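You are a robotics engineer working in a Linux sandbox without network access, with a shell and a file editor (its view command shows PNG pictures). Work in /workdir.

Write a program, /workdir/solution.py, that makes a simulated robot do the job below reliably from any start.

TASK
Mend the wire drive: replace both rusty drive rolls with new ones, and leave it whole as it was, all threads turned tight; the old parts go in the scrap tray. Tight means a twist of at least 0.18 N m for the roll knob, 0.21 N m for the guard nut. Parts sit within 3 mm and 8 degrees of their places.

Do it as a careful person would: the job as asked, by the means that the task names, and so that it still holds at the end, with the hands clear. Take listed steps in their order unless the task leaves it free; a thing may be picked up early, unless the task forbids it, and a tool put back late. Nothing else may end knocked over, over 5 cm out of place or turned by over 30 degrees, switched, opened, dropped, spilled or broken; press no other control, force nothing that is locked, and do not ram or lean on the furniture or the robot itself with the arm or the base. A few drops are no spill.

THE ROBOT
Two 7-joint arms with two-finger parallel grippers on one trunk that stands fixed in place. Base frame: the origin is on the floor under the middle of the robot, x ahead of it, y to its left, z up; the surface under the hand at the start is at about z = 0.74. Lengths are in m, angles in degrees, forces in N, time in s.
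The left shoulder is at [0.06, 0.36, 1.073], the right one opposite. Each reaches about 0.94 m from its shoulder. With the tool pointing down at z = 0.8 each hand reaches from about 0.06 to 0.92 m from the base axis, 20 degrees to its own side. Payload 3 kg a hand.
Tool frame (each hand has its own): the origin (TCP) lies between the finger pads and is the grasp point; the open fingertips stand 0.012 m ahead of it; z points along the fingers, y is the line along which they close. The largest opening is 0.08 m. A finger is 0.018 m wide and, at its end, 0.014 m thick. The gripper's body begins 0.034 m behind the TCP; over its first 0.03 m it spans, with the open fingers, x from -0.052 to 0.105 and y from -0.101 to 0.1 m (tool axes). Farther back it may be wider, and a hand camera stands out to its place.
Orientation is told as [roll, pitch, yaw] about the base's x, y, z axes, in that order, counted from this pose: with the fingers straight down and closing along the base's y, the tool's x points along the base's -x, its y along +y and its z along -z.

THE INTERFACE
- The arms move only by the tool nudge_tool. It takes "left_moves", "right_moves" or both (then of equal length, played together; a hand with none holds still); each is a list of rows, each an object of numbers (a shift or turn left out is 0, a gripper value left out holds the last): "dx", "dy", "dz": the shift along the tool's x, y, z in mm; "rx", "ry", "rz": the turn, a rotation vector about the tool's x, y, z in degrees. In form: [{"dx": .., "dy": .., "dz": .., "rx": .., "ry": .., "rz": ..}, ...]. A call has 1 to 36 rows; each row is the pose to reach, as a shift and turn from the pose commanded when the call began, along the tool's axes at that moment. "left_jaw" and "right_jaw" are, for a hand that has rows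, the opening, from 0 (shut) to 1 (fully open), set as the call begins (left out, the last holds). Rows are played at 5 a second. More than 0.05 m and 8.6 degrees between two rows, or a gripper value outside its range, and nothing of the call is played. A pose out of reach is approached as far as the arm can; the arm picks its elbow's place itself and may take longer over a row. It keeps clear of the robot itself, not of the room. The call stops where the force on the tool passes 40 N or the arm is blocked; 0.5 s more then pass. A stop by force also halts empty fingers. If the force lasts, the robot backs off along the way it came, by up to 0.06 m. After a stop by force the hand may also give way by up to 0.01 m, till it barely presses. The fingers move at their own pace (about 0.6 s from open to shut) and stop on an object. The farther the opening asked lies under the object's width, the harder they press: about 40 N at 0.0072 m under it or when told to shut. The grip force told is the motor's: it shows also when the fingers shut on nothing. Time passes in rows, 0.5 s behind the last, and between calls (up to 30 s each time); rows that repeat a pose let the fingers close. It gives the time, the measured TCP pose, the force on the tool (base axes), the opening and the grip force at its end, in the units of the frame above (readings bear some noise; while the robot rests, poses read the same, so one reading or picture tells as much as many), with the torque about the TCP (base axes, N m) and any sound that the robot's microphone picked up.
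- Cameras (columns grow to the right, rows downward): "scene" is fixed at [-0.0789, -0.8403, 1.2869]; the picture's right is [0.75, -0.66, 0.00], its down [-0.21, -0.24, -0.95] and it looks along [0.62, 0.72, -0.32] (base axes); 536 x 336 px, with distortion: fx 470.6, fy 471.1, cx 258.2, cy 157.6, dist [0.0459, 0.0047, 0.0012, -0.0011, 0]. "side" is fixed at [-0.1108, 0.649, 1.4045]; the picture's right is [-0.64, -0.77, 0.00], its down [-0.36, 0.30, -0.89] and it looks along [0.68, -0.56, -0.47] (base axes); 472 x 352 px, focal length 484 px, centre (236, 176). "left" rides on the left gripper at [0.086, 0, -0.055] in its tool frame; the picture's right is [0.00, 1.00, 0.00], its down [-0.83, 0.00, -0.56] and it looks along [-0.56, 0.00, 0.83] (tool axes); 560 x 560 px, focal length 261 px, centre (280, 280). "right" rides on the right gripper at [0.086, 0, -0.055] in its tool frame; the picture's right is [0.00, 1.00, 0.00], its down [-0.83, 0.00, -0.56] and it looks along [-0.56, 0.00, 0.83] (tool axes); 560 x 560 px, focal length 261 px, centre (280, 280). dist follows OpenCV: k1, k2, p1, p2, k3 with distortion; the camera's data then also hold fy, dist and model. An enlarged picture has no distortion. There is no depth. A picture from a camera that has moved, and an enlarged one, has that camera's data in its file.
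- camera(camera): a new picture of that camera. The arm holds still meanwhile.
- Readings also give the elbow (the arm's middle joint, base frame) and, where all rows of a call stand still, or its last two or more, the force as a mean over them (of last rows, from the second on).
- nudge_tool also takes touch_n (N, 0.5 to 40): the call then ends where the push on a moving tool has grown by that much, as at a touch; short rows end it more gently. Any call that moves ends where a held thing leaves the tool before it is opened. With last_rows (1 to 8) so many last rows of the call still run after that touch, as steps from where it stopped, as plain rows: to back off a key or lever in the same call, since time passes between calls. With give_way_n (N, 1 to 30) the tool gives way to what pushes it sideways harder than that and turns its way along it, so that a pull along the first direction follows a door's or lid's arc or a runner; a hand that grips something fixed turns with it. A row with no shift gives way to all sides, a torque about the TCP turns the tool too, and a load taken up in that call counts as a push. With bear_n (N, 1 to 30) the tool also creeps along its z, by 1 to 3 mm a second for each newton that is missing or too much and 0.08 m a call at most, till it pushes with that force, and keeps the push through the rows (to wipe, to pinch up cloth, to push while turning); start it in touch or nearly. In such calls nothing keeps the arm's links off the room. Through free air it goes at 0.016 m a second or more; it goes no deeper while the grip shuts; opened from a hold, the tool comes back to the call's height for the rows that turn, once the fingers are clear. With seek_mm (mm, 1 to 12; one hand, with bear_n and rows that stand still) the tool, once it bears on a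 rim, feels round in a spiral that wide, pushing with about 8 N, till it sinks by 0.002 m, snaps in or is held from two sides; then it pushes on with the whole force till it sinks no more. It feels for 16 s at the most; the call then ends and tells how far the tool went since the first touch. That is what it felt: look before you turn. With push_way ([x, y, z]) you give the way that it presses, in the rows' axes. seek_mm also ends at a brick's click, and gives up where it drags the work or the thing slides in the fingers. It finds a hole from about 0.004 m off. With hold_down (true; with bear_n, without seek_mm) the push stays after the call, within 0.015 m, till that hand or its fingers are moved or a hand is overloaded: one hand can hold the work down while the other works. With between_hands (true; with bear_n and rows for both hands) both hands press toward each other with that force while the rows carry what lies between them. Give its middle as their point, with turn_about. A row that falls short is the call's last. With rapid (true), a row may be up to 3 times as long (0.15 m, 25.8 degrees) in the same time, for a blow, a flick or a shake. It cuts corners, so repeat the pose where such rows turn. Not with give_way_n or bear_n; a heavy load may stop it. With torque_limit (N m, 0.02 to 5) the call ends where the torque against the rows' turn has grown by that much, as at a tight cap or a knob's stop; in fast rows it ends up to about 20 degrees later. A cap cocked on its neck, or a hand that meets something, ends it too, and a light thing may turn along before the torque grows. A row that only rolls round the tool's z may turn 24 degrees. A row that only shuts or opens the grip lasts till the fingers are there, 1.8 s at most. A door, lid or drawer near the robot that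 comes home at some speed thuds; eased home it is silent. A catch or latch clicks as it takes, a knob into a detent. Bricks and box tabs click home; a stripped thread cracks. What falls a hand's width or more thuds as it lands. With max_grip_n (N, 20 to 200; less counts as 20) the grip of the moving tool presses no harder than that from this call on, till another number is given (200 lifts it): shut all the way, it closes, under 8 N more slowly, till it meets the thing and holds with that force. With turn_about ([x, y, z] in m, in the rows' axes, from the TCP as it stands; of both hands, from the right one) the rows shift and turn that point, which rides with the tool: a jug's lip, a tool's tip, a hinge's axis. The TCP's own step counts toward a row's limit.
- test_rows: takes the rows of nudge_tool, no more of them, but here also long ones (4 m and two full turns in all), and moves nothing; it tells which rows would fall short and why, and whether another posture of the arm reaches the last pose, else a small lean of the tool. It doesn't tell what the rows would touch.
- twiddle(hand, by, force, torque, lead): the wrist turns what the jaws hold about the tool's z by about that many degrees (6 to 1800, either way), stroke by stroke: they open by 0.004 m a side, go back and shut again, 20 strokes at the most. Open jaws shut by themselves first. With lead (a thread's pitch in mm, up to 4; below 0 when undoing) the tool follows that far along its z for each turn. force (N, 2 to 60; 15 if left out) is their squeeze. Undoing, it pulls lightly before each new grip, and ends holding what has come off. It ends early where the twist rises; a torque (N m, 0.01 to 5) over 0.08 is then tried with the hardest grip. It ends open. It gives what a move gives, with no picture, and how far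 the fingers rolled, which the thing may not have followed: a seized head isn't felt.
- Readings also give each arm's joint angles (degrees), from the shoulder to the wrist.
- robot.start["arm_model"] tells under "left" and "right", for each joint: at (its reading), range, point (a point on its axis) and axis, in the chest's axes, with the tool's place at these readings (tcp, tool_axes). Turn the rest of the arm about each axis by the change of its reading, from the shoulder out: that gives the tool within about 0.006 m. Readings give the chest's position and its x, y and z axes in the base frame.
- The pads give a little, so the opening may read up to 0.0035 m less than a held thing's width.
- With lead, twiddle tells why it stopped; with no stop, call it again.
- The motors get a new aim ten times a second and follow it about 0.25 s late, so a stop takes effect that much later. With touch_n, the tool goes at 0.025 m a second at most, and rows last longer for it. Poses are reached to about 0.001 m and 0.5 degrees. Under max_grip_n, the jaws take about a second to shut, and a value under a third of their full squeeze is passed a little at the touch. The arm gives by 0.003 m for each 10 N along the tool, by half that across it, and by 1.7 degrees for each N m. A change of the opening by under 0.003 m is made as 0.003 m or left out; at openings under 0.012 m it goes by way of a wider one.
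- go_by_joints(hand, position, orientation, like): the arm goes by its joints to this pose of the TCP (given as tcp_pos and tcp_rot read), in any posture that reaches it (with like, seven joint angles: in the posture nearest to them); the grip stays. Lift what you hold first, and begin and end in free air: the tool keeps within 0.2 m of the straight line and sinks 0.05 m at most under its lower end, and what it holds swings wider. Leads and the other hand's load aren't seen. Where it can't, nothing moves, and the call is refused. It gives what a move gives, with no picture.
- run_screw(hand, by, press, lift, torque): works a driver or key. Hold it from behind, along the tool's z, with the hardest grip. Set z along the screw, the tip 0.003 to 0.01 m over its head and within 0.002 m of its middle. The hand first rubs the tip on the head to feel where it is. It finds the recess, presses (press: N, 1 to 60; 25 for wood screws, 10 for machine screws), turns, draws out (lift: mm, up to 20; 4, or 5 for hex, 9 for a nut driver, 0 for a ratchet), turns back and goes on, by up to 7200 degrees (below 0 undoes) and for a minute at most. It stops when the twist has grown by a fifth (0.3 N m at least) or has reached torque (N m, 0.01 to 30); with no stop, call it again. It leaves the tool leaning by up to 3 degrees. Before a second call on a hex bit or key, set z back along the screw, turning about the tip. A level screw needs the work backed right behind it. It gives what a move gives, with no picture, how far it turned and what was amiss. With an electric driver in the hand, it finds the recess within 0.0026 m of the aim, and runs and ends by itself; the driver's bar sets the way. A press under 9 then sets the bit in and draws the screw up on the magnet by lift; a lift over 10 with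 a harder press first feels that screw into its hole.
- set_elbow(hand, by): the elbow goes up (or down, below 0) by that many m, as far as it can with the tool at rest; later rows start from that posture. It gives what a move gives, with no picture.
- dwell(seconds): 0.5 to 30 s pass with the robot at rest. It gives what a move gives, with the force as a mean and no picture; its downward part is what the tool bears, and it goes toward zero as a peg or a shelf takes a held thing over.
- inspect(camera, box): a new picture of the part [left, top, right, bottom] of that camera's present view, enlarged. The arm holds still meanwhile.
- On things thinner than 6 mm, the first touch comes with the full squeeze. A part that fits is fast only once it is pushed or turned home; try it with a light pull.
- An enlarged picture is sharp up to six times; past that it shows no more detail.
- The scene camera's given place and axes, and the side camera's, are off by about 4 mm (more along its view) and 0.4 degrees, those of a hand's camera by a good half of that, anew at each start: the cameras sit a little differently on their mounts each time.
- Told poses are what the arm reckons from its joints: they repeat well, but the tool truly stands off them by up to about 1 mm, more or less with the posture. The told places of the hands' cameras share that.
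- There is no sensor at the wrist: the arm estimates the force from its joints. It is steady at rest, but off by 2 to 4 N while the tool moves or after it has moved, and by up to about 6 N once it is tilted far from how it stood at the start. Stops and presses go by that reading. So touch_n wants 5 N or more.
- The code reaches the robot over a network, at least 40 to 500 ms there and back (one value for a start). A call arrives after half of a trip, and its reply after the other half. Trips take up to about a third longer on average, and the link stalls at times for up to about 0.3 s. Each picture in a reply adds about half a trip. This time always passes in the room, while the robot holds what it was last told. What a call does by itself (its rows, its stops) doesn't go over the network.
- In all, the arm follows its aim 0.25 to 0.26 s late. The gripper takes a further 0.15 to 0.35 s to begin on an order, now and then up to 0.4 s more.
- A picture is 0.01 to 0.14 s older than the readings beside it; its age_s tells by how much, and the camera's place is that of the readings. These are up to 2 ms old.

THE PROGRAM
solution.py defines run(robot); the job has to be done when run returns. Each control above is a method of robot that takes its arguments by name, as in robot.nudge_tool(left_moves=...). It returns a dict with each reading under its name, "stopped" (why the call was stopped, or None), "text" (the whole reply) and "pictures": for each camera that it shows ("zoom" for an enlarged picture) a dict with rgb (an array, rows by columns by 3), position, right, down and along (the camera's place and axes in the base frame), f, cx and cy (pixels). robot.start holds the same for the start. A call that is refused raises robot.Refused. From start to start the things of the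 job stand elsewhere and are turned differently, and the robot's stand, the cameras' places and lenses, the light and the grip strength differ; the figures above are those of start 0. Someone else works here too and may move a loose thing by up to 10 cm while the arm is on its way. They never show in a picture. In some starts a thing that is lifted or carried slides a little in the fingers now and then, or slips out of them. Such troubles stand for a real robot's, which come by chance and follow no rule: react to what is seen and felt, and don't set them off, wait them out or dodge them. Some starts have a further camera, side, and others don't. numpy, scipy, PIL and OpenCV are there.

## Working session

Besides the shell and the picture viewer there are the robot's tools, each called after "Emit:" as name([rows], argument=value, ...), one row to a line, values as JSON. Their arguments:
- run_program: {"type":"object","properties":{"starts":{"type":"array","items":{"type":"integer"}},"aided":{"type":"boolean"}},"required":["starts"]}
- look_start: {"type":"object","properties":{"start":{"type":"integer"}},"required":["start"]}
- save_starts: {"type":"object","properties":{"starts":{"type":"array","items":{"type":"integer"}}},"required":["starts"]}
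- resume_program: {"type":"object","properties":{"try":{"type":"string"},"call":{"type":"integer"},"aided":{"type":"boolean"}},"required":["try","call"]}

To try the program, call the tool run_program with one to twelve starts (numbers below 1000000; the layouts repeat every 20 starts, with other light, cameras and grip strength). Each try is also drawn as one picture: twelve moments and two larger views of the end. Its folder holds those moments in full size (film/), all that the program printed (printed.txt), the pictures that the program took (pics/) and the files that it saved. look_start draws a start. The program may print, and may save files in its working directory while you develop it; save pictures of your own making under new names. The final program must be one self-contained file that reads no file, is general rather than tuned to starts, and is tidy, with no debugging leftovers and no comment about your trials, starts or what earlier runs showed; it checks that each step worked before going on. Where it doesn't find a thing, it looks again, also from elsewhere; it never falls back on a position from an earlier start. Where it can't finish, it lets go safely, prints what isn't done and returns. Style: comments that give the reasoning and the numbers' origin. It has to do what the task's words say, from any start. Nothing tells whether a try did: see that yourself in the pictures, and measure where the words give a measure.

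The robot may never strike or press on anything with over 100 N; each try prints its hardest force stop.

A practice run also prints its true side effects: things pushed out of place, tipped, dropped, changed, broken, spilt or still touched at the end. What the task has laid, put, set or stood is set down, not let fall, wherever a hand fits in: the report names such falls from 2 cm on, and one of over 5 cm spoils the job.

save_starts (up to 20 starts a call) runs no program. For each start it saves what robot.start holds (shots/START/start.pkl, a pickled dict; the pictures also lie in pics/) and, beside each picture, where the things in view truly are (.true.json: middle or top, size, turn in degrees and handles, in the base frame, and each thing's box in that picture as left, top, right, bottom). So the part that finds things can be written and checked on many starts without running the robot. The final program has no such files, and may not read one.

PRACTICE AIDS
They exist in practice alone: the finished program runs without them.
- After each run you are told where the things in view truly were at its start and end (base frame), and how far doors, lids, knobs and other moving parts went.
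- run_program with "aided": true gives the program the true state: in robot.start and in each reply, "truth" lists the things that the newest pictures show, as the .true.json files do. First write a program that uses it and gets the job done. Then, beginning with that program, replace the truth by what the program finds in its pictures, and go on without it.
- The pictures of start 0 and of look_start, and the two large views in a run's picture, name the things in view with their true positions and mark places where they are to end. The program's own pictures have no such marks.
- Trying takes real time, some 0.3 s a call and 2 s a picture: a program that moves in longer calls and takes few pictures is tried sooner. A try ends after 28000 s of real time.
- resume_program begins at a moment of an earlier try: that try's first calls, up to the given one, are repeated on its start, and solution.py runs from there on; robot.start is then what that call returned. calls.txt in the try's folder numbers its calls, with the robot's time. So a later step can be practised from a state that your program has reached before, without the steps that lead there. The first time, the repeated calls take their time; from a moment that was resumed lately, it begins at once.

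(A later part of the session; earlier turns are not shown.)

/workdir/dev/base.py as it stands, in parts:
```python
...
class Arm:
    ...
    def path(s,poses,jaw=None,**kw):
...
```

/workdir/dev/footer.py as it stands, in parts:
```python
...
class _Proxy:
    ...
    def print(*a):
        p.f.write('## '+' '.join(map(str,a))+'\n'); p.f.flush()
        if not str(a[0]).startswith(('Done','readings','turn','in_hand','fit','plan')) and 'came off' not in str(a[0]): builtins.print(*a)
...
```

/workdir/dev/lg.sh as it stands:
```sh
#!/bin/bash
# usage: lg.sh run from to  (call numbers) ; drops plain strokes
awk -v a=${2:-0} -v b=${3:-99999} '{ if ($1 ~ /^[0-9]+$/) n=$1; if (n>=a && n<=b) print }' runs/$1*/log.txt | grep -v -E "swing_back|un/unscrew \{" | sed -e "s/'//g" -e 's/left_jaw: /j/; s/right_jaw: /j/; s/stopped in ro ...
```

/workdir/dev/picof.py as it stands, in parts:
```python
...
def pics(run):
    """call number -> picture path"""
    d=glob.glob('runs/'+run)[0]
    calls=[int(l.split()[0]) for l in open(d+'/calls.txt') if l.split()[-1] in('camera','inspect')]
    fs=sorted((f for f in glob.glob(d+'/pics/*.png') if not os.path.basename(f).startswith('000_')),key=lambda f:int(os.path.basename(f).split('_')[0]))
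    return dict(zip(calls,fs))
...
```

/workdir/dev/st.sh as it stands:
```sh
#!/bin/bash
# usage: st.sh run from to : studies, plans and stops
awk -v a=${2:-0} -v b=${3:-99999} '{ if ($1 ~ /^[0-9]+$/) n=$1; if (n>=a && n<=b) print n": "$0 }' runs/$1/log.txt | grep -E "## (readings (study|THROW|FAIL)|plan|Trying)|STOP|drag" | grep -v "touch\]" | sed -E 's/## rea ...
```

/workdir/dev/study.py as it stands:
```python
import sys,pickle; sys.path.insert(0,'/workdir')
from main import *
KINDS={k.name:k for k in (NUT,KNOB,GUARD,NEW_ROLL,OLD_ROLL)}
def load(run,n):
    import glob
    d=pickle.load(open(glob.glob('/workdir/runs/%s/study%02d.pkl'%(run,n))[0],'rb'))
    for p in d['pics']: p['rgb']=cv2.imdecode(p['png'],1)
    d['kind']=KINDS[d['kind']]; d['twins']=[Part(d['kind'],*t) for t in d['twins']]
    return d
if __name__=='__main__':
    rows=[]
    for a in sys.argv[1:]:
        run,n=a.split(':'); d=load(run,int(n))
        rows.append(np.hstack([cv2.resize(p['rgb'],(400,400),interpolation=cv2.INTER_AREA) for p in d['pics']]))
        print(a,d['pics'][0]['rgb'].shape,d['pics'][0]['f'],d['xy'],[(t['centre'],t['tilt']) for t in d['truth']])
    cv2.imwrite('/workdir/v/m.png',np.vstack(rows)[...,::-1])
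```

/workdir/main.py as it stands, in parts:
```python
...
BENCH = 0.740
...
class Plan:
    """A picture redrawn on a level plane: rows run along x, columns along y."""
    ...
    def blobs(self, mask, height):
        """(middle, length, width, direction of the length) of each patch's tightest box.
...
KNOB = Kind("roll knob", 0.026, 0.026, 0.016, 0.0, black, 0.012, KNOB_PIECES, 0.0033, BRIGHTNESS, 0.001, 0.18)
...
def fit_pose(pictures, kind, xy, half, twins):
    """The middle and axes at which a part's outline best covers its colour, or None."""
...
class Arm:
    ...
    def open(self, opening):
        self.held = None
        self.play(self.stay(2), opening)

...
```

```bash
cd /workdir; for r in 028_start2 028_start3 028_start9 028_start12 028_start15 028_start16 028_start18; do echo == $r; grep -h -E "STOP" runs/$r/log.txt | grep -v "touch\]" | grep -v -E "left the tool|torque|twist" | cut -c1-420 | head -4; done; cat dev/t_fit.py; cat dev/x_juggle.py
```

```text
== 028_start2
== 028_start3
399 886s R travel/move/<genexpr>  p665.5,12.7,921.2 r-1.1,-70.0,78.5 F-2,-1,7 Tz-0.19 o54.8/43 STOP[stopped in row 3 (right hand): the force on the tool passed its limit at 45 N (the readings are from after the stop); cp is now the measured one] ['stops so far: 1, the hardest at 45 N'] <roll_guard 668,25,917 y-101 t70>
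== 028_start9
== 028_start12
== 028_start15
== 028_start16
== 028_start18
from study import *
import main,glob,time
from multiprocessing import Pool
out=[]
main.print=lambda *a:out.append(a)
def one(f):
    run=f.split('/')[-2]; n=int(f[-6:-4]); d=load(run,n); kind=d['kind']
    if sys.argv[1]!='all' and sys.argv[1] not in kind.name.replace(' ','_'): return None
    tr=[t for t in d['truth'] if all(distance(t['centre'][:2],w.xy)>0.012 for w in d['twins']) and np.abs(np.array(t['centre'][:2])-d['xy']).max()<d['half']+.03]
    out.clear(); r=fit_pose(d['pics'],kind,d['xy'],d['half'],d['twins']); o=out[-1][2:] if out else ''
    inside=tr and np.abs(np.array(tr[0]['centre'][:2])-d['xy']).max()<d['half']-kind.width/2
    s='%s:%d %s '%(run,n,kind.name)
    if r is None: return ('MISS' if inside else 'none'),s+str([(t['centre'],t['tilt']) for t in tr])+str(o)
    if not tr: return 'FALSE',s+str(o)
    t=tr[0]; c=r[0]+r[1][:,2]*(kind.crown-kind.height/2); e=distance(c,t['centre'])*1000
    tilt=np.degrees(np.arccos(r[1][2,2])); tt=t['tilt']
    if kind in(NEW_ROLL,OLD_ROLL): tilt,tt=min(tilt,180-tilt),min(tt,180-tt)
    return ('ok' if e<3.5 and abs(tilt-tt)<12 else 'BAD'),s+'err %.1f tilt %.0f/%.0f '%(e,tilt,tt)+str(o)
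if __name__=='__main__':
    fs=sorted(glob.glob('/workdir/runs/%s*/study*.pkl'%(sys.argv[2] if len(sys.argv)>2 else '')))
    with Pool(2) as p: res=[r for r in p.map(one,fs,4) if r]
    from collections import Counter
    print(Counter(r[0] for r in res))
    for r in res:
        if r[0] not in('ok','none') or len(sys.argv)>3: print(r[0],' '.join(r[1].replace('array','').split()))

N_DROPS=8
def run(robot):
    import pickle,time
    global fit_pose
    job=Job(robot)
    rng=np.random.default_rng(int(1e4*abs(robot.start['left_tcp_pos'][0])+1e5*abs(robot.start['right_tcp_pos'][1]))+SEED)
    of=fit_pose; cnt=[0]
    def fp(pictures,kind,xy,half,twins):
        t0=time.time(); r=of(pictures,kind,xy,half,twins); cnt[0]+=1
        name={'guard':'roll guard','new roll':'new drive roll','rusty roll':'rusty drive roll'}.get(kind.name,kind.name)
        tr=[t for t in robot.last.get('truth',[]) if t['name']==name]
        pickle.dump(dict(pics=[{**{k:p[k] for k in('position','right','down','along','f','cx','cy')},'png':cv2.imencode('.png',p['rgb'])[1]} for p in pictures],kind=kind.name,xy=xy,half=half,twins=[(t.xy,t.foot,t.direction) for t in twins],truth=tr,fit=r),open('study%02d.pkl'%cnt[0],'wb'))
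        print('readings study',cnt[0],'%.1fs'%(time.time()-t0),None if r is None else (np.round(r[0]*1000),'tilt %.0f'%np.degrees(np.arccos(r[1][2,2]))),[(np.round(np.array(t['centre'])*1000),t['tilt']) for t in tr])
        return r
    fit_pose=fp
    for what,how in job.steps()[:4]: how()
    parts=[job.post.fastener,job.guard,job.guard,job.shafts[0].fastener,job.shafts[0].fastener,job.new_rolls[0],job.old_rolls[0],job.post.fastener]
    rng.shuffle(parts); gone=[]; out=[]
    for part in parts[:N_DROPS]:
        if part in gone: continue
        t0=job.active.reply['clock']
        def grab():
            arm=job.nearest_arm(part.xy)
            if not part.loose: job.lift_off(arm,part,job.shafts[0])
            else: job.pick_up(arm,part)
            over=rng.random()<.75
            xy=job.post.xy+(rng.uniform([-.07,-.09],[.01,.09]) if over else rng.uniform([-.2,-.12],[-.1,.12]))
            xy=arm.within_reach(xy,.72)
            pitch=0. if over and rng.random()<.7 else -rng.uniform(40,75)
            arm.travel(xy,TRAVEL,job.cross_yaw(arm)+rng.uniform(-20,20),lean=(0.,pitch))
            print('readings THROW',part.kind.name,over,pitch)
            arm.open(FULL_OPENING); part.xy,part.lost=arm.position[:2],True
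            arm.rise(POST_TOP); return True
        try:
            job.persist(part,grab); n0=cnt[0]
            job.persist(part,lambda:True); out.append('%s:%d'%(part.kind.name.replace(' ','_'),cnt[0]-n0))
        except (Unfinished,robot.Refused) as e:
            out.append('[%s FAIL@%d %s]'%(part.kind.name,robot.n,e)); gone.append(part); print('readings FAIL',e); job.stand_clear()
    print(' '.join(out))
    job.stand_clear()
SEED=1
```

```bash
cd /workdir; grep -n -E "FAIL|could not" runs/028*/log.txt | cut -c1-200; for r in runs/028*; do n=$(grep -n "can't get to" $r/log.txt | head -1 | cut -d: -f1); if [ -n "$n" ]; then echo == $r $n; sed -n "$((n-4)),$((n))p" $r/log.txt | cut -c1-420; fi; done
```

```text
runs/028_start12/log.txt:292:## readings FAIL the rusty roll is not to be found
runs/028_start12/log.txt:566:## readings FAIL the guard nut could not be put right
runs/028_start12/log.txt:818:## new_roll:2 [rusty roll FAIL@264 the rusty roll is not to be found] guard:2 [guard nut FAIL@504 the guard nut could not be put right] guard:3 roll_knob:3 roll_knob:5
runs/028_start15/log.txt:156:## readings FAIL the rusty roll lies where no hand gets at it
runs/028_start15/log.txt:736:## [rusty roll FAIL@144 the rusty roll lies where no hand gets at it] guard:8 new_roll:3 guard:3 guard_nut:5 roll_knob:2 roll_knob:2 guard_nut:2
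runs/028_start18/log.txt:454:## readings FAIL the left hand can't get to [ 0.438 -0.311  0.9  ]
runs/028_start18/log.txt:459:## The left hand could not draw back: the left hand can't get to [ 0.438 -0.304  0.95 ]
runs/028_start18/log.txt:735:## roll_knob:2 guard:3 guard_nut:4 [guard nut FAIL@405 the left hand can't get to [ 0.438 -0.311  0.9  ]] guard:4 roll_knob:5 rusty_roll:3 new_roll:1
runs/028_start2/log.txt:361:## readings FAIL the new roll is not to be found
runs/028_start2/log.txt:709:## rusty_roll:1 roll_knob:2 guard:4 [new roll FAIL@325 the new roll is not to be found] guard_nut:2 guard:4 roll_knob:2 guard_nut:4
runs/028_start3/log.txt:384:## readings FAIL the roll knob is not to be found
runs/028_start3/log.txt:546:## readings FAIL the left hand can't get to [ 0.433 -0.104  1.016]
runs/028_start3/log.txt:551:## The left hand could not set its part down: the left hand can't get to [ 0.43 -0.11  0.9 ]
runs/028_start3/log.txt:711:## readings FAIL the guard nut lies where no hand gets at it
runs/028_start3/log.txt:716:## [roll knob FAIL@336 the roll knob is not to be found] new_roll:2 [guard FAIL@477 the left hand can't get to [ 0.433 -0.104  1.016]] rusty_roll:3 guard_nut:2 [guard nut F
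runs/028_start9/log.txt:588:## readings FAIL the roll knob is not to be found
runs/028_start9/log.txt:756:## readings FAIL the new roll is not to be found
runs/028_start9/log.txt:930:## guard_nut:1 roll_knob:2 guard:4 [roll knob FAIL@512 the roll knob is not to be found] guard_nut:4 [new roll FAIL@660 the new roll is not to be found] rusty_roll:2 guard:
== runs/028_start18 442
392 827s L travel/move/<genexpr> {'left_jaw': 1.0} p437.8,-302.6,901.8 r0.2,0.1,54.3 F-1,2,1 Tz0.03 o79.9/0  
393 828s L travel/move/<genexpr> {'left_jaw': 1.0} p437.6,-304.1,901.7 r0.2,0.1,54.3 F1,2,0 Tz0.02 o79.9/0  
394 829s L travel/move/<genexpr> {'left_jaw': 1.0} p437.9,-303.9,901.7 r0.2,0.1,54.3 F1,2,0 Tz0.02 o79.9/0  
395 830s L travel/move/<genexpr> {'left_jaw': 1.0} p437.9,-303.9,901.7 r0.2,0.1,54.3 F1,2,0 Tz0.01 o79.9/0  
## Trying again, for the left hand can't get to [ 0.438 -0.311  0.9  ].
== runs/028_start3 456
396 879s R pick_up/move/<genexpr>  p460.3,-69.5,814.4 r0.2,0.0,90.0 F-1,-1,0 Tz0.02 o54.8/43   <roll_guard 460,-70,801 y-90 t0>
397 881s R travel/move/<genexpr>  p459.9,-70.0,949.4 r-0.4,0.0,89.9 F0,-2,0 Tz0.02 o54.8/43   <roll_guard 460,-70,936 y-90 t1>
398 885s R travel/move/<genexpr>  p662.1,7.1,949.9 r-0.7,-68.5,77.9 F-2,-2,-0 Tz-0.24 o54.8/43   <roll_guard 665,20,945 y-102 t68>
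399 886s R travel/move/<genexpr>  p665.5,12.7,921.2 r-1.1,-70.0,78.5 F-2,-1,7 Tz-0.19 o54.8/43 STOP[stopped in row 3 (right hand): the force on the tool passed its limit at 45 N (the readings are from after the stop); cp is now the measured one] ['stops so far: 1, the hardest at 45 N'] <roll_guard 668,25,917 y-101 t70>
## Trying again, for the right hand can't get to [0.662 0.008 0.9  ].
```

```bash
cd /workdir; sed -n 536,552p runs/028_start3/log.txt | cut -c1-330; echo; sed -n 436,442p runs/028_start18/log.txt | cut -c1-300; grep -n "THROW" runs/028_start18/log.txt; W=200 dev/st.sh 028_start18 330 400
```

```text
469 1060s L travel/move/<genexpr>  p570.1,182.5,1015.0 r-0.1,-35.2,-91.5 F-1,-3,0 Tz0.28 o54.6/43  ['stops so far: 1, the hardest at 45 N'] <roll_guard 570,181,942 y-13 t90>
470 1065s L travel/move/<genexpr>  p433.2,-103.8,1016.2 r0.1,53.1,-90.2 F2,-1,-1 Tz0.45 o54.6/43  ['stops so far: 1, the hardest at 45 N'] <roll_guard 434,-30,1013 y89 t2>
471 1066s L travel/move/<genexpr>  p433.5,-103.3,1016.0 r0.0,53.0,-90.3 F2,-2,-1 Tz0.41 o54.6/42  ['stops so far: 1, the hardest at 45 N'] <roll_guard 434,-30,1013 y90 t2>
472 1068s L travel/move/<genexpr>  p433.2,-103.9,1015.5 r0.0,53.0,-90.3 F1,-0,-1 Tz0.35 o54.6/43  ['stops so far: 1, the hardest at 45 N'] <roll_guard 434,-30,1012 y90 t2>
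473 1069s L travel/move/<genexpr>  p433.2,-103.9,1015.5 r0.0,53.0,-90.3 F1,-0,-1 Tz0.35 o54.6/43  ['stops so far: 1, the hardest at 45 N']
## Trying again, for the left hand can't get to [ 0.43  -0.11   1.016].
474 1070s L rise/move/<genexpr>  p433.2,-103.9,1015.5 r0.0,53.0,-90.3 F1,-0,-2 Tz0.34 o54.6/43  ['stops so far: 1, the hardest at 45 N']
475 1072s L rise/move/<genexpr>  p433.2,-103.9,1015.5 r0.0,53.0,-90.3 F1,-0,-2 Tz0.33 o54.6/43  ['stops so far: 1, the hardest at 45 N']
476 1073s L rise/move/<genexpr>  p433.2,-103.9,1015.5 r0.0,53.0,-90.3 F1,-0,-2 Tz0.33 o54.6/43  ['stops so far: 1, the hardest at 45 N']
477 1074s L rise/move/<genexpr>  p433.2,-103.9,1015.5 r0.0,53.0,-90.3 F1,-0,-1 Tz0.35 o54.6/43  ['stops so far: 1, the hardest at 45 N']
## readings FAIL the left hand can't get to [ 0.433 -0.104  1.016]
478 1076s L travel/move/<genexpr>  p433.2,-103.8,1011.6 r0.0,53.0,-90.3 F1,1,-2 Tz0.30 o54.6/43  ['stops so far: 1, the hardest at 45 N'] <roll_guard 434,-30,1008 y90 t2>
479 1078s L travel/move/<genexpr>  p433.2,-103.8,1011.8 r0.0,53.0,-90.3 F1,1,-2 Tz0.32 o54.6/43  ['stops so far: 1, the hardest at 45 N'] <roll_guard 434,-30,1009 y90 t2>
480 1079s L travel/move/<genexpr>  p433.2,-103.8,1011.8 r0.0,53.0,-90.3 F1,1,-2 Tz0.31 o54.6/43  ['stops so far: 1, the hardest at 45 N']
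481 1080s L travel/move/<genexpr>  p433.2,-103.8,1011.7 r0.0,53.0,-90.3 F1,1,-2 Tz0.31 o54.6/43  ['stops so far: 1, the hardest at 45 N']
## The left hand could not set its part down: the left hand can't get to [ 0.43 -0.11  0.9 ]
482 1082s L run/stand_clear/open {'left_jaw': 0.782} p433.3,-103.9,1011.7 r-0.7,53.3,-90.8 F0,0,-1 Tz0.34 o62.8/0  ['heard: thud', 'stops so far: 1, the hardest at 45 N'] <roll_guard 555,20,762 y109 t180> <guard_nut 476,86,750 y-97 t0>

390 821s R rest/move/<genexpr>  p450.7,-451.3,1069.6 r0.2,-0.2,-0.1 F-0,0,-3 Tz0.09 o41.6/0  
391 826s L travel/move/<genexpr> {'left_jaw': 1.0} p436.3,-302.8,901.4 r0.3,-0.1,54.3 F-1,3,1 Tz-0.02 o79.9/0  
392 827s L travel/move/<genexpr> {'left_jaw': 1.0} p437.8,-302.6,901.8 r0.2,0.1,54.3 F-1,2,1 Tz0.03 o79.9/0  
393 828s L travel/move/<genexpr> {'left_jaw': 1.0} p437.6,-304.1,901.7 r0.2,0.1,54.3 F1,2,0 Tz0.02 o79.9/0  
394 829s L travel/move/<genexpr> {'left_jaw': 1.0} p437.9,-303.9,901.7 r0.2,0.1,54.3 F1,2,0 Tz0.02 o79.9/0  
395 830s L travel/move/<genexpr> {'left_jaw': 1.0} p437.9,-303.9,901.7 r0.2,0.1,54.3 F1,2,0 Tz0.01 o79.9/0  
## Trying again, for the left hand can't get to [ 0.438 -0.311  0.9  ].
148:## readings THROW roll knob True 0.0
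200:## readings THROW guard True -46.24775608915507
263:## readings THROW guard nut True 0.0
353:## readings THROW guard nut False -48.23105550610799
475:## readings THROW guard True 0.0
566:## readings THROW roll knob True 0.0
660:## readings THROW rusty roll False -60.44819875638164
722:## readings THROW new roll True 0.0
344: study 11  523 -254 747 tilt 179  523 -254 750 180
344: ## plan 233 right  521 -251 755  -0 -24 -51 0.0 55.0
372: study 12  498 -265 758 tilt 89  498 -262 757 90
372: ## plan 333 right  499 -267 764  7 -14 87 0.0 55.0
395: ## Trying again for the left hand cant get to  0.438 -0.311 0.9 .
400: ## Trying again for the left hand cant get to  0.438 -0.311 0.9 .
```

```bash
cd /workdir; W=170 dev/st.sh 028_start3 255 340; grep -E "^(2[6-9][0-9]|3[0-3][0-9]) " runs/028_start3/log.txt | grep -E "locate/look|roll_knob" | cut -c1-200; cat dev/picof.py | head -30; echo; W=170 dev/st.sh 028_start9 400 515;  grep -E "^(4[0-9][0-9]|5[01][0-9]) " runs/028_start9/log.txt | grep -E "locate/look|roll_knob" | cut -c1-220
```

```text
264: study 10 None 501 -75 748 180 666 -44 818 0
272: study 11 None 501 -75 748 180 666 -44 818 0
280: study 12 None 501 -75 748 180 666 -44 818 0
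288: study 13 None 501 -75 748 180 666 -44 818 0
298: study 14 None 501 -75 748 180 666 -44 818 0
306: study 15 None 501 -75 748 180 666 -44 818 0
320: study 16 None 666 -44 818 0
328: study 17 None 666 -44 818 0
336: study 18 None 666 -44 818 0
336: FAIL the roll knob is not to be found
290 L persist/recover/locate/look camera
310 R persist/recover/locate/look camera
312 R persist/recover/locate/look camera
import sys,glob,re,os
def pics(run):
    """call number -> picture path"""
    d=glob.glob('runs/'+run)[0]
    calls=[int(l.split()[0]) for l in open(d+'/calls.txt') if l.split()[-1] in('camera','inspect')]
    fs=sorted((f for f in glob.glob(d+'/pics/*.png') if not os.path.basename(f).startswith('000_')),key=lambda f:int(os.path.basename(f).split('_')[0]))
    return dict(zip(calls,fs))
if __name__=='__main__':
    p=pics(sys.argv[1]); print(' '.join(p[int(n)] for n in sys.argv[2:]))

410: study 16 None 766 -44 818 0
418: study 17 None 766 -44 818 0
426: study 18 None 766 -44 818 0
439: study 19 None 766 -44 818 0
447: study 20 None 766 -44 818 0
457: study 21 844 -3 844 tilt 93 766 -44 818 0
468: study 22 None 766 -44 818 0
479: study 23 None 766 -44 818 0
487: study 24 None 766 -44 818 0
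495: study 25 None 766 -44 818 0
512: study 26 None 766 -44 818 0
512: FAIL the roll knob is not to be found
400 R persist/recover/locate/look camera
429 L persist/recover/locate/look camera
431 L persist/recover/locate/look camera
471 L persist/recover/locate/look camera
498 L persist/recover/locate/look camera
502 R persist/recover/locate/look camera
504 R persist/recover/locate/look camera
```

View /workdir/start0/pics/000_scene.png

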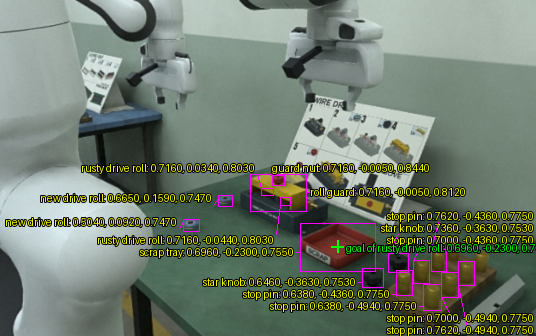

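```bash
cd /workdir/dev; python - <<'E'
from study import *
for n in range(10,16):
    d=load('028_start3',n); print(n,np.round(d['xy']*1000),d['half']); fit_pose(d['pics'],d['kind'],d['xy'],d['half'],d['twins'])
E
python study.py 028_start3:10 028_start3:11 028_start3:12 028_start3:14; cd ..; python dev/picof.py 028_start3 290; W=200 dev/lg.sh 028_start9 385 402
```

```text
10 [598. 317.] 0.057999999999999996
fit roll knob [532.2 341.8 744.2] [-0.91  0.42 -0.02] [0.   0.29 0.74 0.  ] [0.   0.   0.26 0.02]
11 [596. 368.] 0.057999999999999996
fit roll knob [538.1 383.7 769.6] [-0.76  0.65 -0.01] [0.   0.66 0.29 0.  ] [0.   0.05 0.   0.01]
12 [597. 414.] 0.057999999999999996
fit roll knob [545.  474.6 796.4] [-0.03  0.12  0.99] [0.   0.   0.77 0.  ] [0.02 0.   0.32 0.  ]
13 [596. 452.] 0.057999999999999996
fit roll knob [595.1 384.5 776.3] [ 0.45 -0.37  0.81] [0.65 0.   0.6  0.  ] [0.24 0.06 0.02 0.  ]
14 [739. 375.] 0.057999999999999996
fit roll knob [652.5 414.1 863.6] [ 0.88 -0.39 -0.27] [0.   0.69 0.   0.  ] [0.   0.34 0.01 0.  ]
15 [739. 478.] 0.057999999999999996
fit roll knob [751.9 423.1 819.1] [-0.43  0.9  -0.08] [0.71 0.   0.59 0.  ] [0.26 0.01 0.   0.  ]
028_start3:10 (560, 560, 3) 738.2 [0.59775388 0.31743076] [([0.501, -0.075, 0.748], 180), ([0.666, -0.044, 0.818], 0)]
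028_start3:11 (560, 560, 3) 745.7 [0.59628281 0.3683894 ] [([0.501, -0.075, 0.748], 180), ([0.666, -0.044, 0.818], 0)]
028_start3:12 (560, 560, 3) 745.7 [0.59700864 0.4136936 ] [([0.501, -0.075, 0.748], 180), ([0.666, -0.044, 0.818], 0)]
028_start3:14 (560, 560, 3) 745.7 [0.73854007 0.37478   ] [([0.501, -0.075, 0.748], 180), ([0.666, -0.044, 0.818], 0)]
runs/028_start3/pics/339_left.png
385 813s L travel/move/<genexpr> {j1.0} p657.9,201.4,974.8 r-0.2,-0.1,-30.7 F-1,1,-1 Tz0.02 o80.0/0  
386 814s L travel/move/<genexpr> {j1.0} p623.9,179.8,989.8 r-0.1,-0.2,0.2 F1,-0,-0 Tz-0.15 o80.0/0  
387 L persist/recover/locate/look camera
388 817s L travel/move/<genexpr> {j1.0} p678.5,281.3,899.8 r0.3,-0.2,54.9 F-2,-1,1 Tz0.20 o80.0/0  
389 L recover/locate/study/look inspect
390 820s L travel/move/<genexpr> {j1.0} p659.2,356.1,899.9 r0.0,0.0,-25.0 F1,1,-0 Tz0.04 o80.0/0  
391 L recover/locate/study/look inspect
392 824s L travel/move/<genexpr> {j1.0} p728.5,388.2,899.8 r0.0,-0.1,-105.0 F-3,2,0 Tz-0.02 o80.0/0  
393 L recover/locate/study/look inspect
394 827s L travel/move/<genexpr> {j1.0} p773.5,325.1,900.1 r0.0,-0.1,174.8 F-0,1,1 Tz0.07 o80.0/0  
395 L recover/locate/study/look inspect
## fit roll knob [761.1 265.2 843.8] [-0.11  0.88 -0.47] [0.   0.   0.76 0.  ] [0.01 0.01 0.03 0.02]
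## readings study 15 1.1s None [(array([766., -44., 818.]), 0)]
396 830s L rise/move/<genexpr>  p772.9,325.0,950.5 r0.0,0.0,174.9 F-2,-0,-0 Tz-0.11 o80.0/0  
397 835s L rest/move/<genexpr>  p502.8,428.5,1049.2 r0.1,-0.4,-30.5 F0,1,0 Tz-0.06 o80.0/0  
398 837s L rest/move/<genexpr>  p449.4,448.9,1069.2 r0.0,-0.2,0.2 F-0,-2,1 Tz0.03 o80.0/0  
399 840s R travel/move/<genexpr> {j1.0} p622.5,-19.9,989.2 r-0.1,-0.1,-0.1 F-1,-1,2 Tz0.09 o79.8/0  
400 R persist/recover/locate/look camera
401 842s R rise/move/<genexpr>  p622.7,-20.2,989.4 r-0.1,-0.2,-0.1 F-1,-1,2 Tz0.10 o79.8/0  
402 845s R rest/move/<genexpr>  p450.8,-450.0,1070.7 r0.0,0.0,0.0 F-1,-1,2 Tz0.06 o79.8/0  
```

View /workdir/v/m.png

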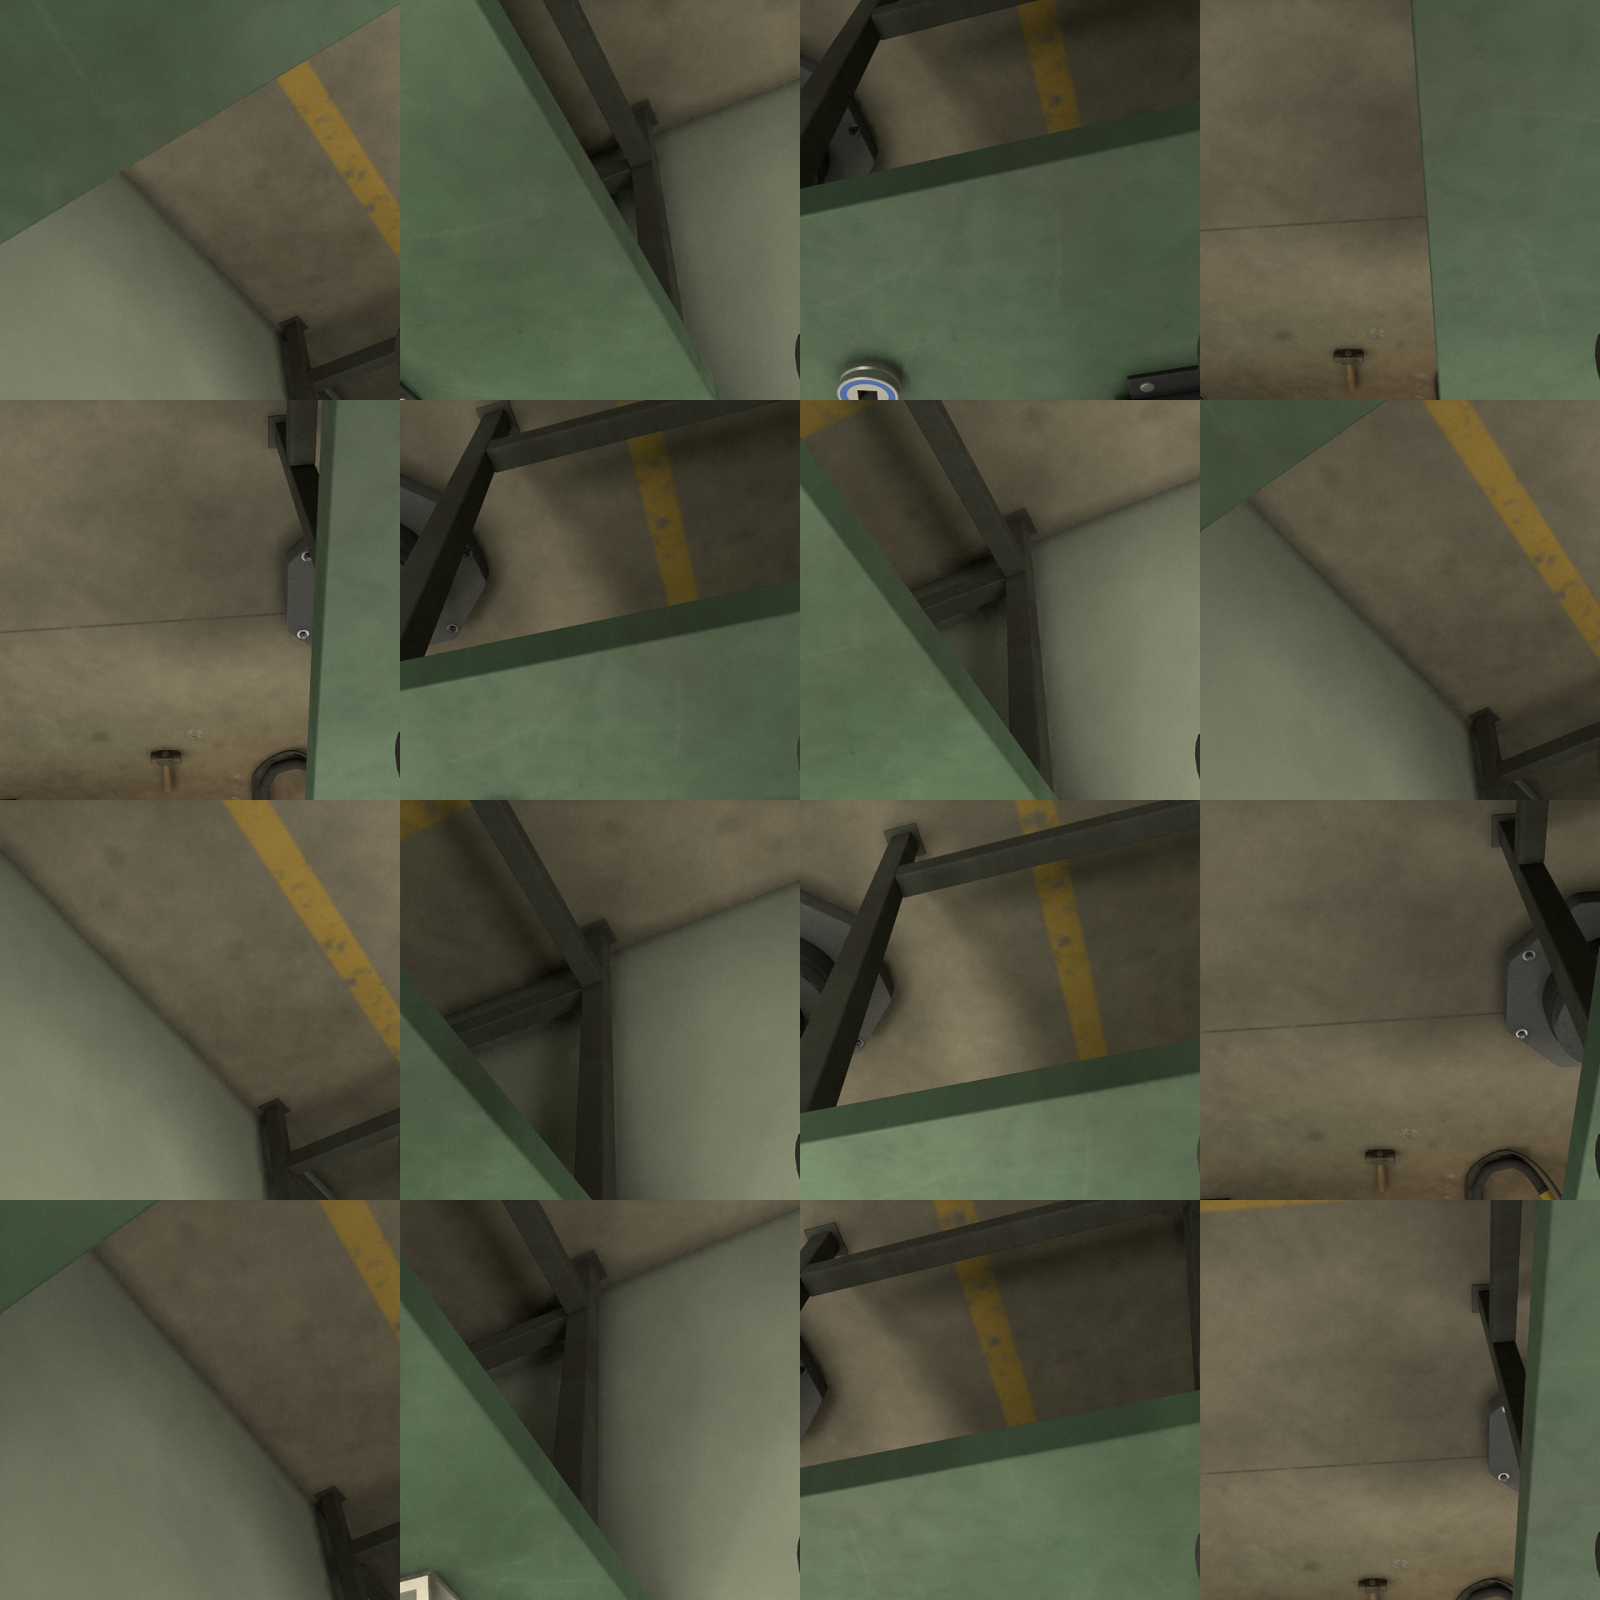

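```bash
cd /workdir; W=170 dev/st.sh 028_start3 140 262; grep -E "locate/look camera" runs/028_start3/log.txt | cut -c1-60 | head -12; cd dev; python - <<'E'
from study import *
for n in range(3,10):
    d=load('028_start3',n); print(n,d['kind'].name,np.round(d['xy']*1000)); fit_pose(d['pics'],d['kind'],d['xy'],d['half'],d['twins'])
E
cat t_ground.py | head -40
```

```text
149: THROW roll knob False -67.70828060759877
160: study 1 None 501 -75 748 180
172: study 2 None 501 -75 748 180 666 -44 818 0
180: study 3 None 501 -75 748 180 666 -44 818 0
190: study 4 None 501 -75 748 180 666 -44 818 0
209: study 5 None 501 -75 748 180 666 -44 818 0
222: study 6 None 501 -75 748 180 666 -44 818 0
230: study 7 None 501 -75 748 180 666 -44 818 0
240: study 8 None 501 -75 748 180 666 -44 818 0
251: study 9 None 501 -75 748 180 666 -44 818 0
162 L persist/recover/locate/look camera
193 L persist/recover/locate/look camera
197 R persist/recover/locate/look camera
201 L persist/recover/locate/look camera
212 L persist/recover/locate/look camera
256 L persist/recover/locate/look camera
290 L persist/recover/locate/look camera
310 R persist/recover/locate/look camera
312 R persist/recover/locate/look camera
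3 roll knob [ 642. -121.]
fit roll knob [ 672.2 -117.   744.7] [0.15 0.97 0.16] [0.77 0.64 0.61 0.  ] [0.01 0.   0.01 0.  ]
4 roll knob [696.  53.]
fit roll knob [690.5  24.  728.5] [-0.68  0.72 -0.14] [0.76 0.04 0.03 0.01] [0.01 0.   0.18 0.  ]
5 roll knob [644. 113.]
fit roll knob [680.4 112.3 746.9] [-0.03  1.   -0.06] [0.   0.62 0.6  0.69] [0.02 0.   0.03 0.01]
6 roll knob [680.  -6.]
fit roll knob [663.2   5.2 800.9] [-0.95 -0.31 -0.01] [0.15 0.   0.68 0.04] [0.   0.01 0.31 0.  ]
7 roll knob [ 701. -104.]
fit roll knob [ 710.4 -118.5  741.1] [-0.02  1.   -0.08] [0.63 0.59 0.63 0.01] [0.   0.15 0.   0.01]
8 roll knob [741.  41.]
fit roll knob [804.3  37.2 784.3] [ 0.28 -0.04 -0.96] [0.62 0.6  0.62 0.64] [0.   0.   0.   0.05]
9 roll knob [741. -47.]
fit roll knob [781.2  21.7 773.9] [ 0.23  0.38 -0.9 ] [0.75 0.61 0.53 0.71] [0.06 0.   0.01 0.03]
import sys,json,glob,pickle,re; sys.path.insert(0,'/workdir')
from main import *
from PIL import Image
def job_of(run):
    s=int(run.split('start')[1])%20
    fs=sorted(f for f in glob.glob('/workdir/runs/%s/pics/*.png'%run) if '/000_' not in f)[:2]
    ps=[]
    for f in fs:
        j=json.load(open(f[:-4]+'.json')); p={k:np.array(j[k]) for k in('position','right','down','along')}; p.update(f=j['f'],cx=j['cx'],cy=j['cy'],rgb=np.array(Image.open(f).convert('RGB'))); ps.append(p)
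    class R: pass
    r=R(); r.start=pickle.load(open('/workdir/shots/%d/start.pkl'%s,'rb')); job=Job(r)
    it=iter(ps*3)
    for a in job.arms:
        a.move=lambda *a,**k:None
        a.look=lambda *x,a=a:(ps[0] if (ps[0]['position'][1]>0)==(a.sign>0) else ps[1])
    import main
    job.measure=lambda *a:True; og=main.guard_direction; main.guard_direction=lambda *a:90.
    job.survey(); main.guard_direction=og
    return job,ps
if __name__=='__main__':
    ims=[]
    for run in sys.argv[1:]:
        job,ps=job_of(run); keep={}
        oc=job.ground.clearance; job.ground.clearance=lambda t:(keep.update(t=t),oc(t))[1]
        job.room(None); t=keep['t']
        im=cv2.applyColorMap(np.clip((t-BENCH)*1500+(t>BENCH)*30,0,255).astype(np.uint8),cv2.COLORMAP_VIRIDIS)[170:520,100:600][::-1,::-1].copy()
        cv2.putText(im,run,(5,340),0,.5,(255,255,255)); ims.append(im)
        print(run,[(np.round(r.xy,3).tolist(),[job.grip_yaw(a,r) for a in job.arms if a.stretch(r.xy)<REACH]) for r in job.new_rolls])
    while len(ims)%3: ims.append(ims[0]*0)
    cv2.imwrite('/workdir/v/m.png',np.vstack([np.hstack(ims[i:i+3]) for i in range(0,len(ims),3)]))
```

```bash
cd /workdir/dev; cat > t_wide.py <<'E'
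import sys,json; sys.path.insert(0,'/workdir')
from main import *
from picof import pics
from PIL import Image
import os; os.chdir('/workdir')
def load(f):
    j=json.load(open(f[:-4]+'.json')); p={k:np.array(j[k]) for k in('position','right','down','along')}; p.update(f=j['f'],cx=j['cx'],cy=j['cy'],rgb=np.array(Image.open(f).convert('RGB'))); return p
if __name__=='__main__':
    ims=[]
    for a in sys.argv[1:]:
        run,n=a.split(':'); p=load(pics(run)[int(n)]); kind=KNOB
        plan=Plan(p,(0.6,0.0),BENCH+kind.height/2,0.3,0.001); m=kind.colour(plan.rgb)
        print(a,[(np.round(xy*1000).astype(int).tolist(),round(l*1000),round(w*1000)) for xy,l,w,_ in plan.blobs(m,0.0) if w>0.006])
        im=plan.rgb.copy(); im2=im.copy(); im2[m]=(255,0,255); ims.append(np.vstack([im[::-1,::-1],im2[::-1,::-1]]))
    Image.fromarray(np.hstack(ims)).save('v/m.png')
E
python t_wide.py 028_start3:162 028_start3:197 028_start3:201; python - <<'E'
from study import *
for n in range(1,3):
    d=load('028_start3',n); print(n,d['kind'].name,np.round(d['xy']*1000)); fit_pose(d['pics'],d['kind'],d['xy'],d['half'],d['twins'])
E
```

```text
028_start3:162 [([892, -16], 50, 17), ([847, 36], 81, 56), ([842, -190], 220, 116), ([851, 227], 155, 85), ([783, 31], 90, 26), ([737, -110], 33, 7), ([758, -54], 76, 74), ([735, -11], 72, 27), ([728, 35], 70, 55), ([703, -51], 59, 40), ([696, 51], 43, 13), ([639, 111], 9, 8), ([641, -124], 17, 10), ([560, -4], 14, 12), ([506, -75], 27, 15), ([471, 166], 13, 12)]
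028_start3:197 [([878, -142], 136, 45), ([799, -97], 25, 10), ([778, -35], 137, 94), ([723, -293], 85, 16), ([787, 102], 224, 194), ([680, -120], 96, 17), ([562, 0], 11, 11), ([473, 170], 12, 12)]
028_start3:201 [([892, -17], 48, 17), ([849, 35], 80, 56), ([794, -8], 12, 8), ([837, -190], 221, 127), ([845, 223], 163, 87), ([787, 35], 78, 29), ([753, 45], 53, 21), ([737, -108], 27, 8), ([714, 39], 61, 54), ([744, -41], 110, 93), ([640, 111], 12, 10), ([642, -124], 20, 10), ([562, -5], 9, 8), ([507, -76], 25, 13), ([471, 166], 13, 13)]
1 roll knob [510.   5.]
fit roll knob [536.6  67.7 872.8] [ 0.93  0.17 -0.32] [0.   0.14 0.08 0.  ] [0.   0.52 0.   0.01]
2 roll knob [507. -73.]
fit roll knob [503.6 -75.  750.7] [-0.34  0.17  0.92] [0.38 0.05 0.71 0.77] [0.81 0.   0.82 0.83]
```

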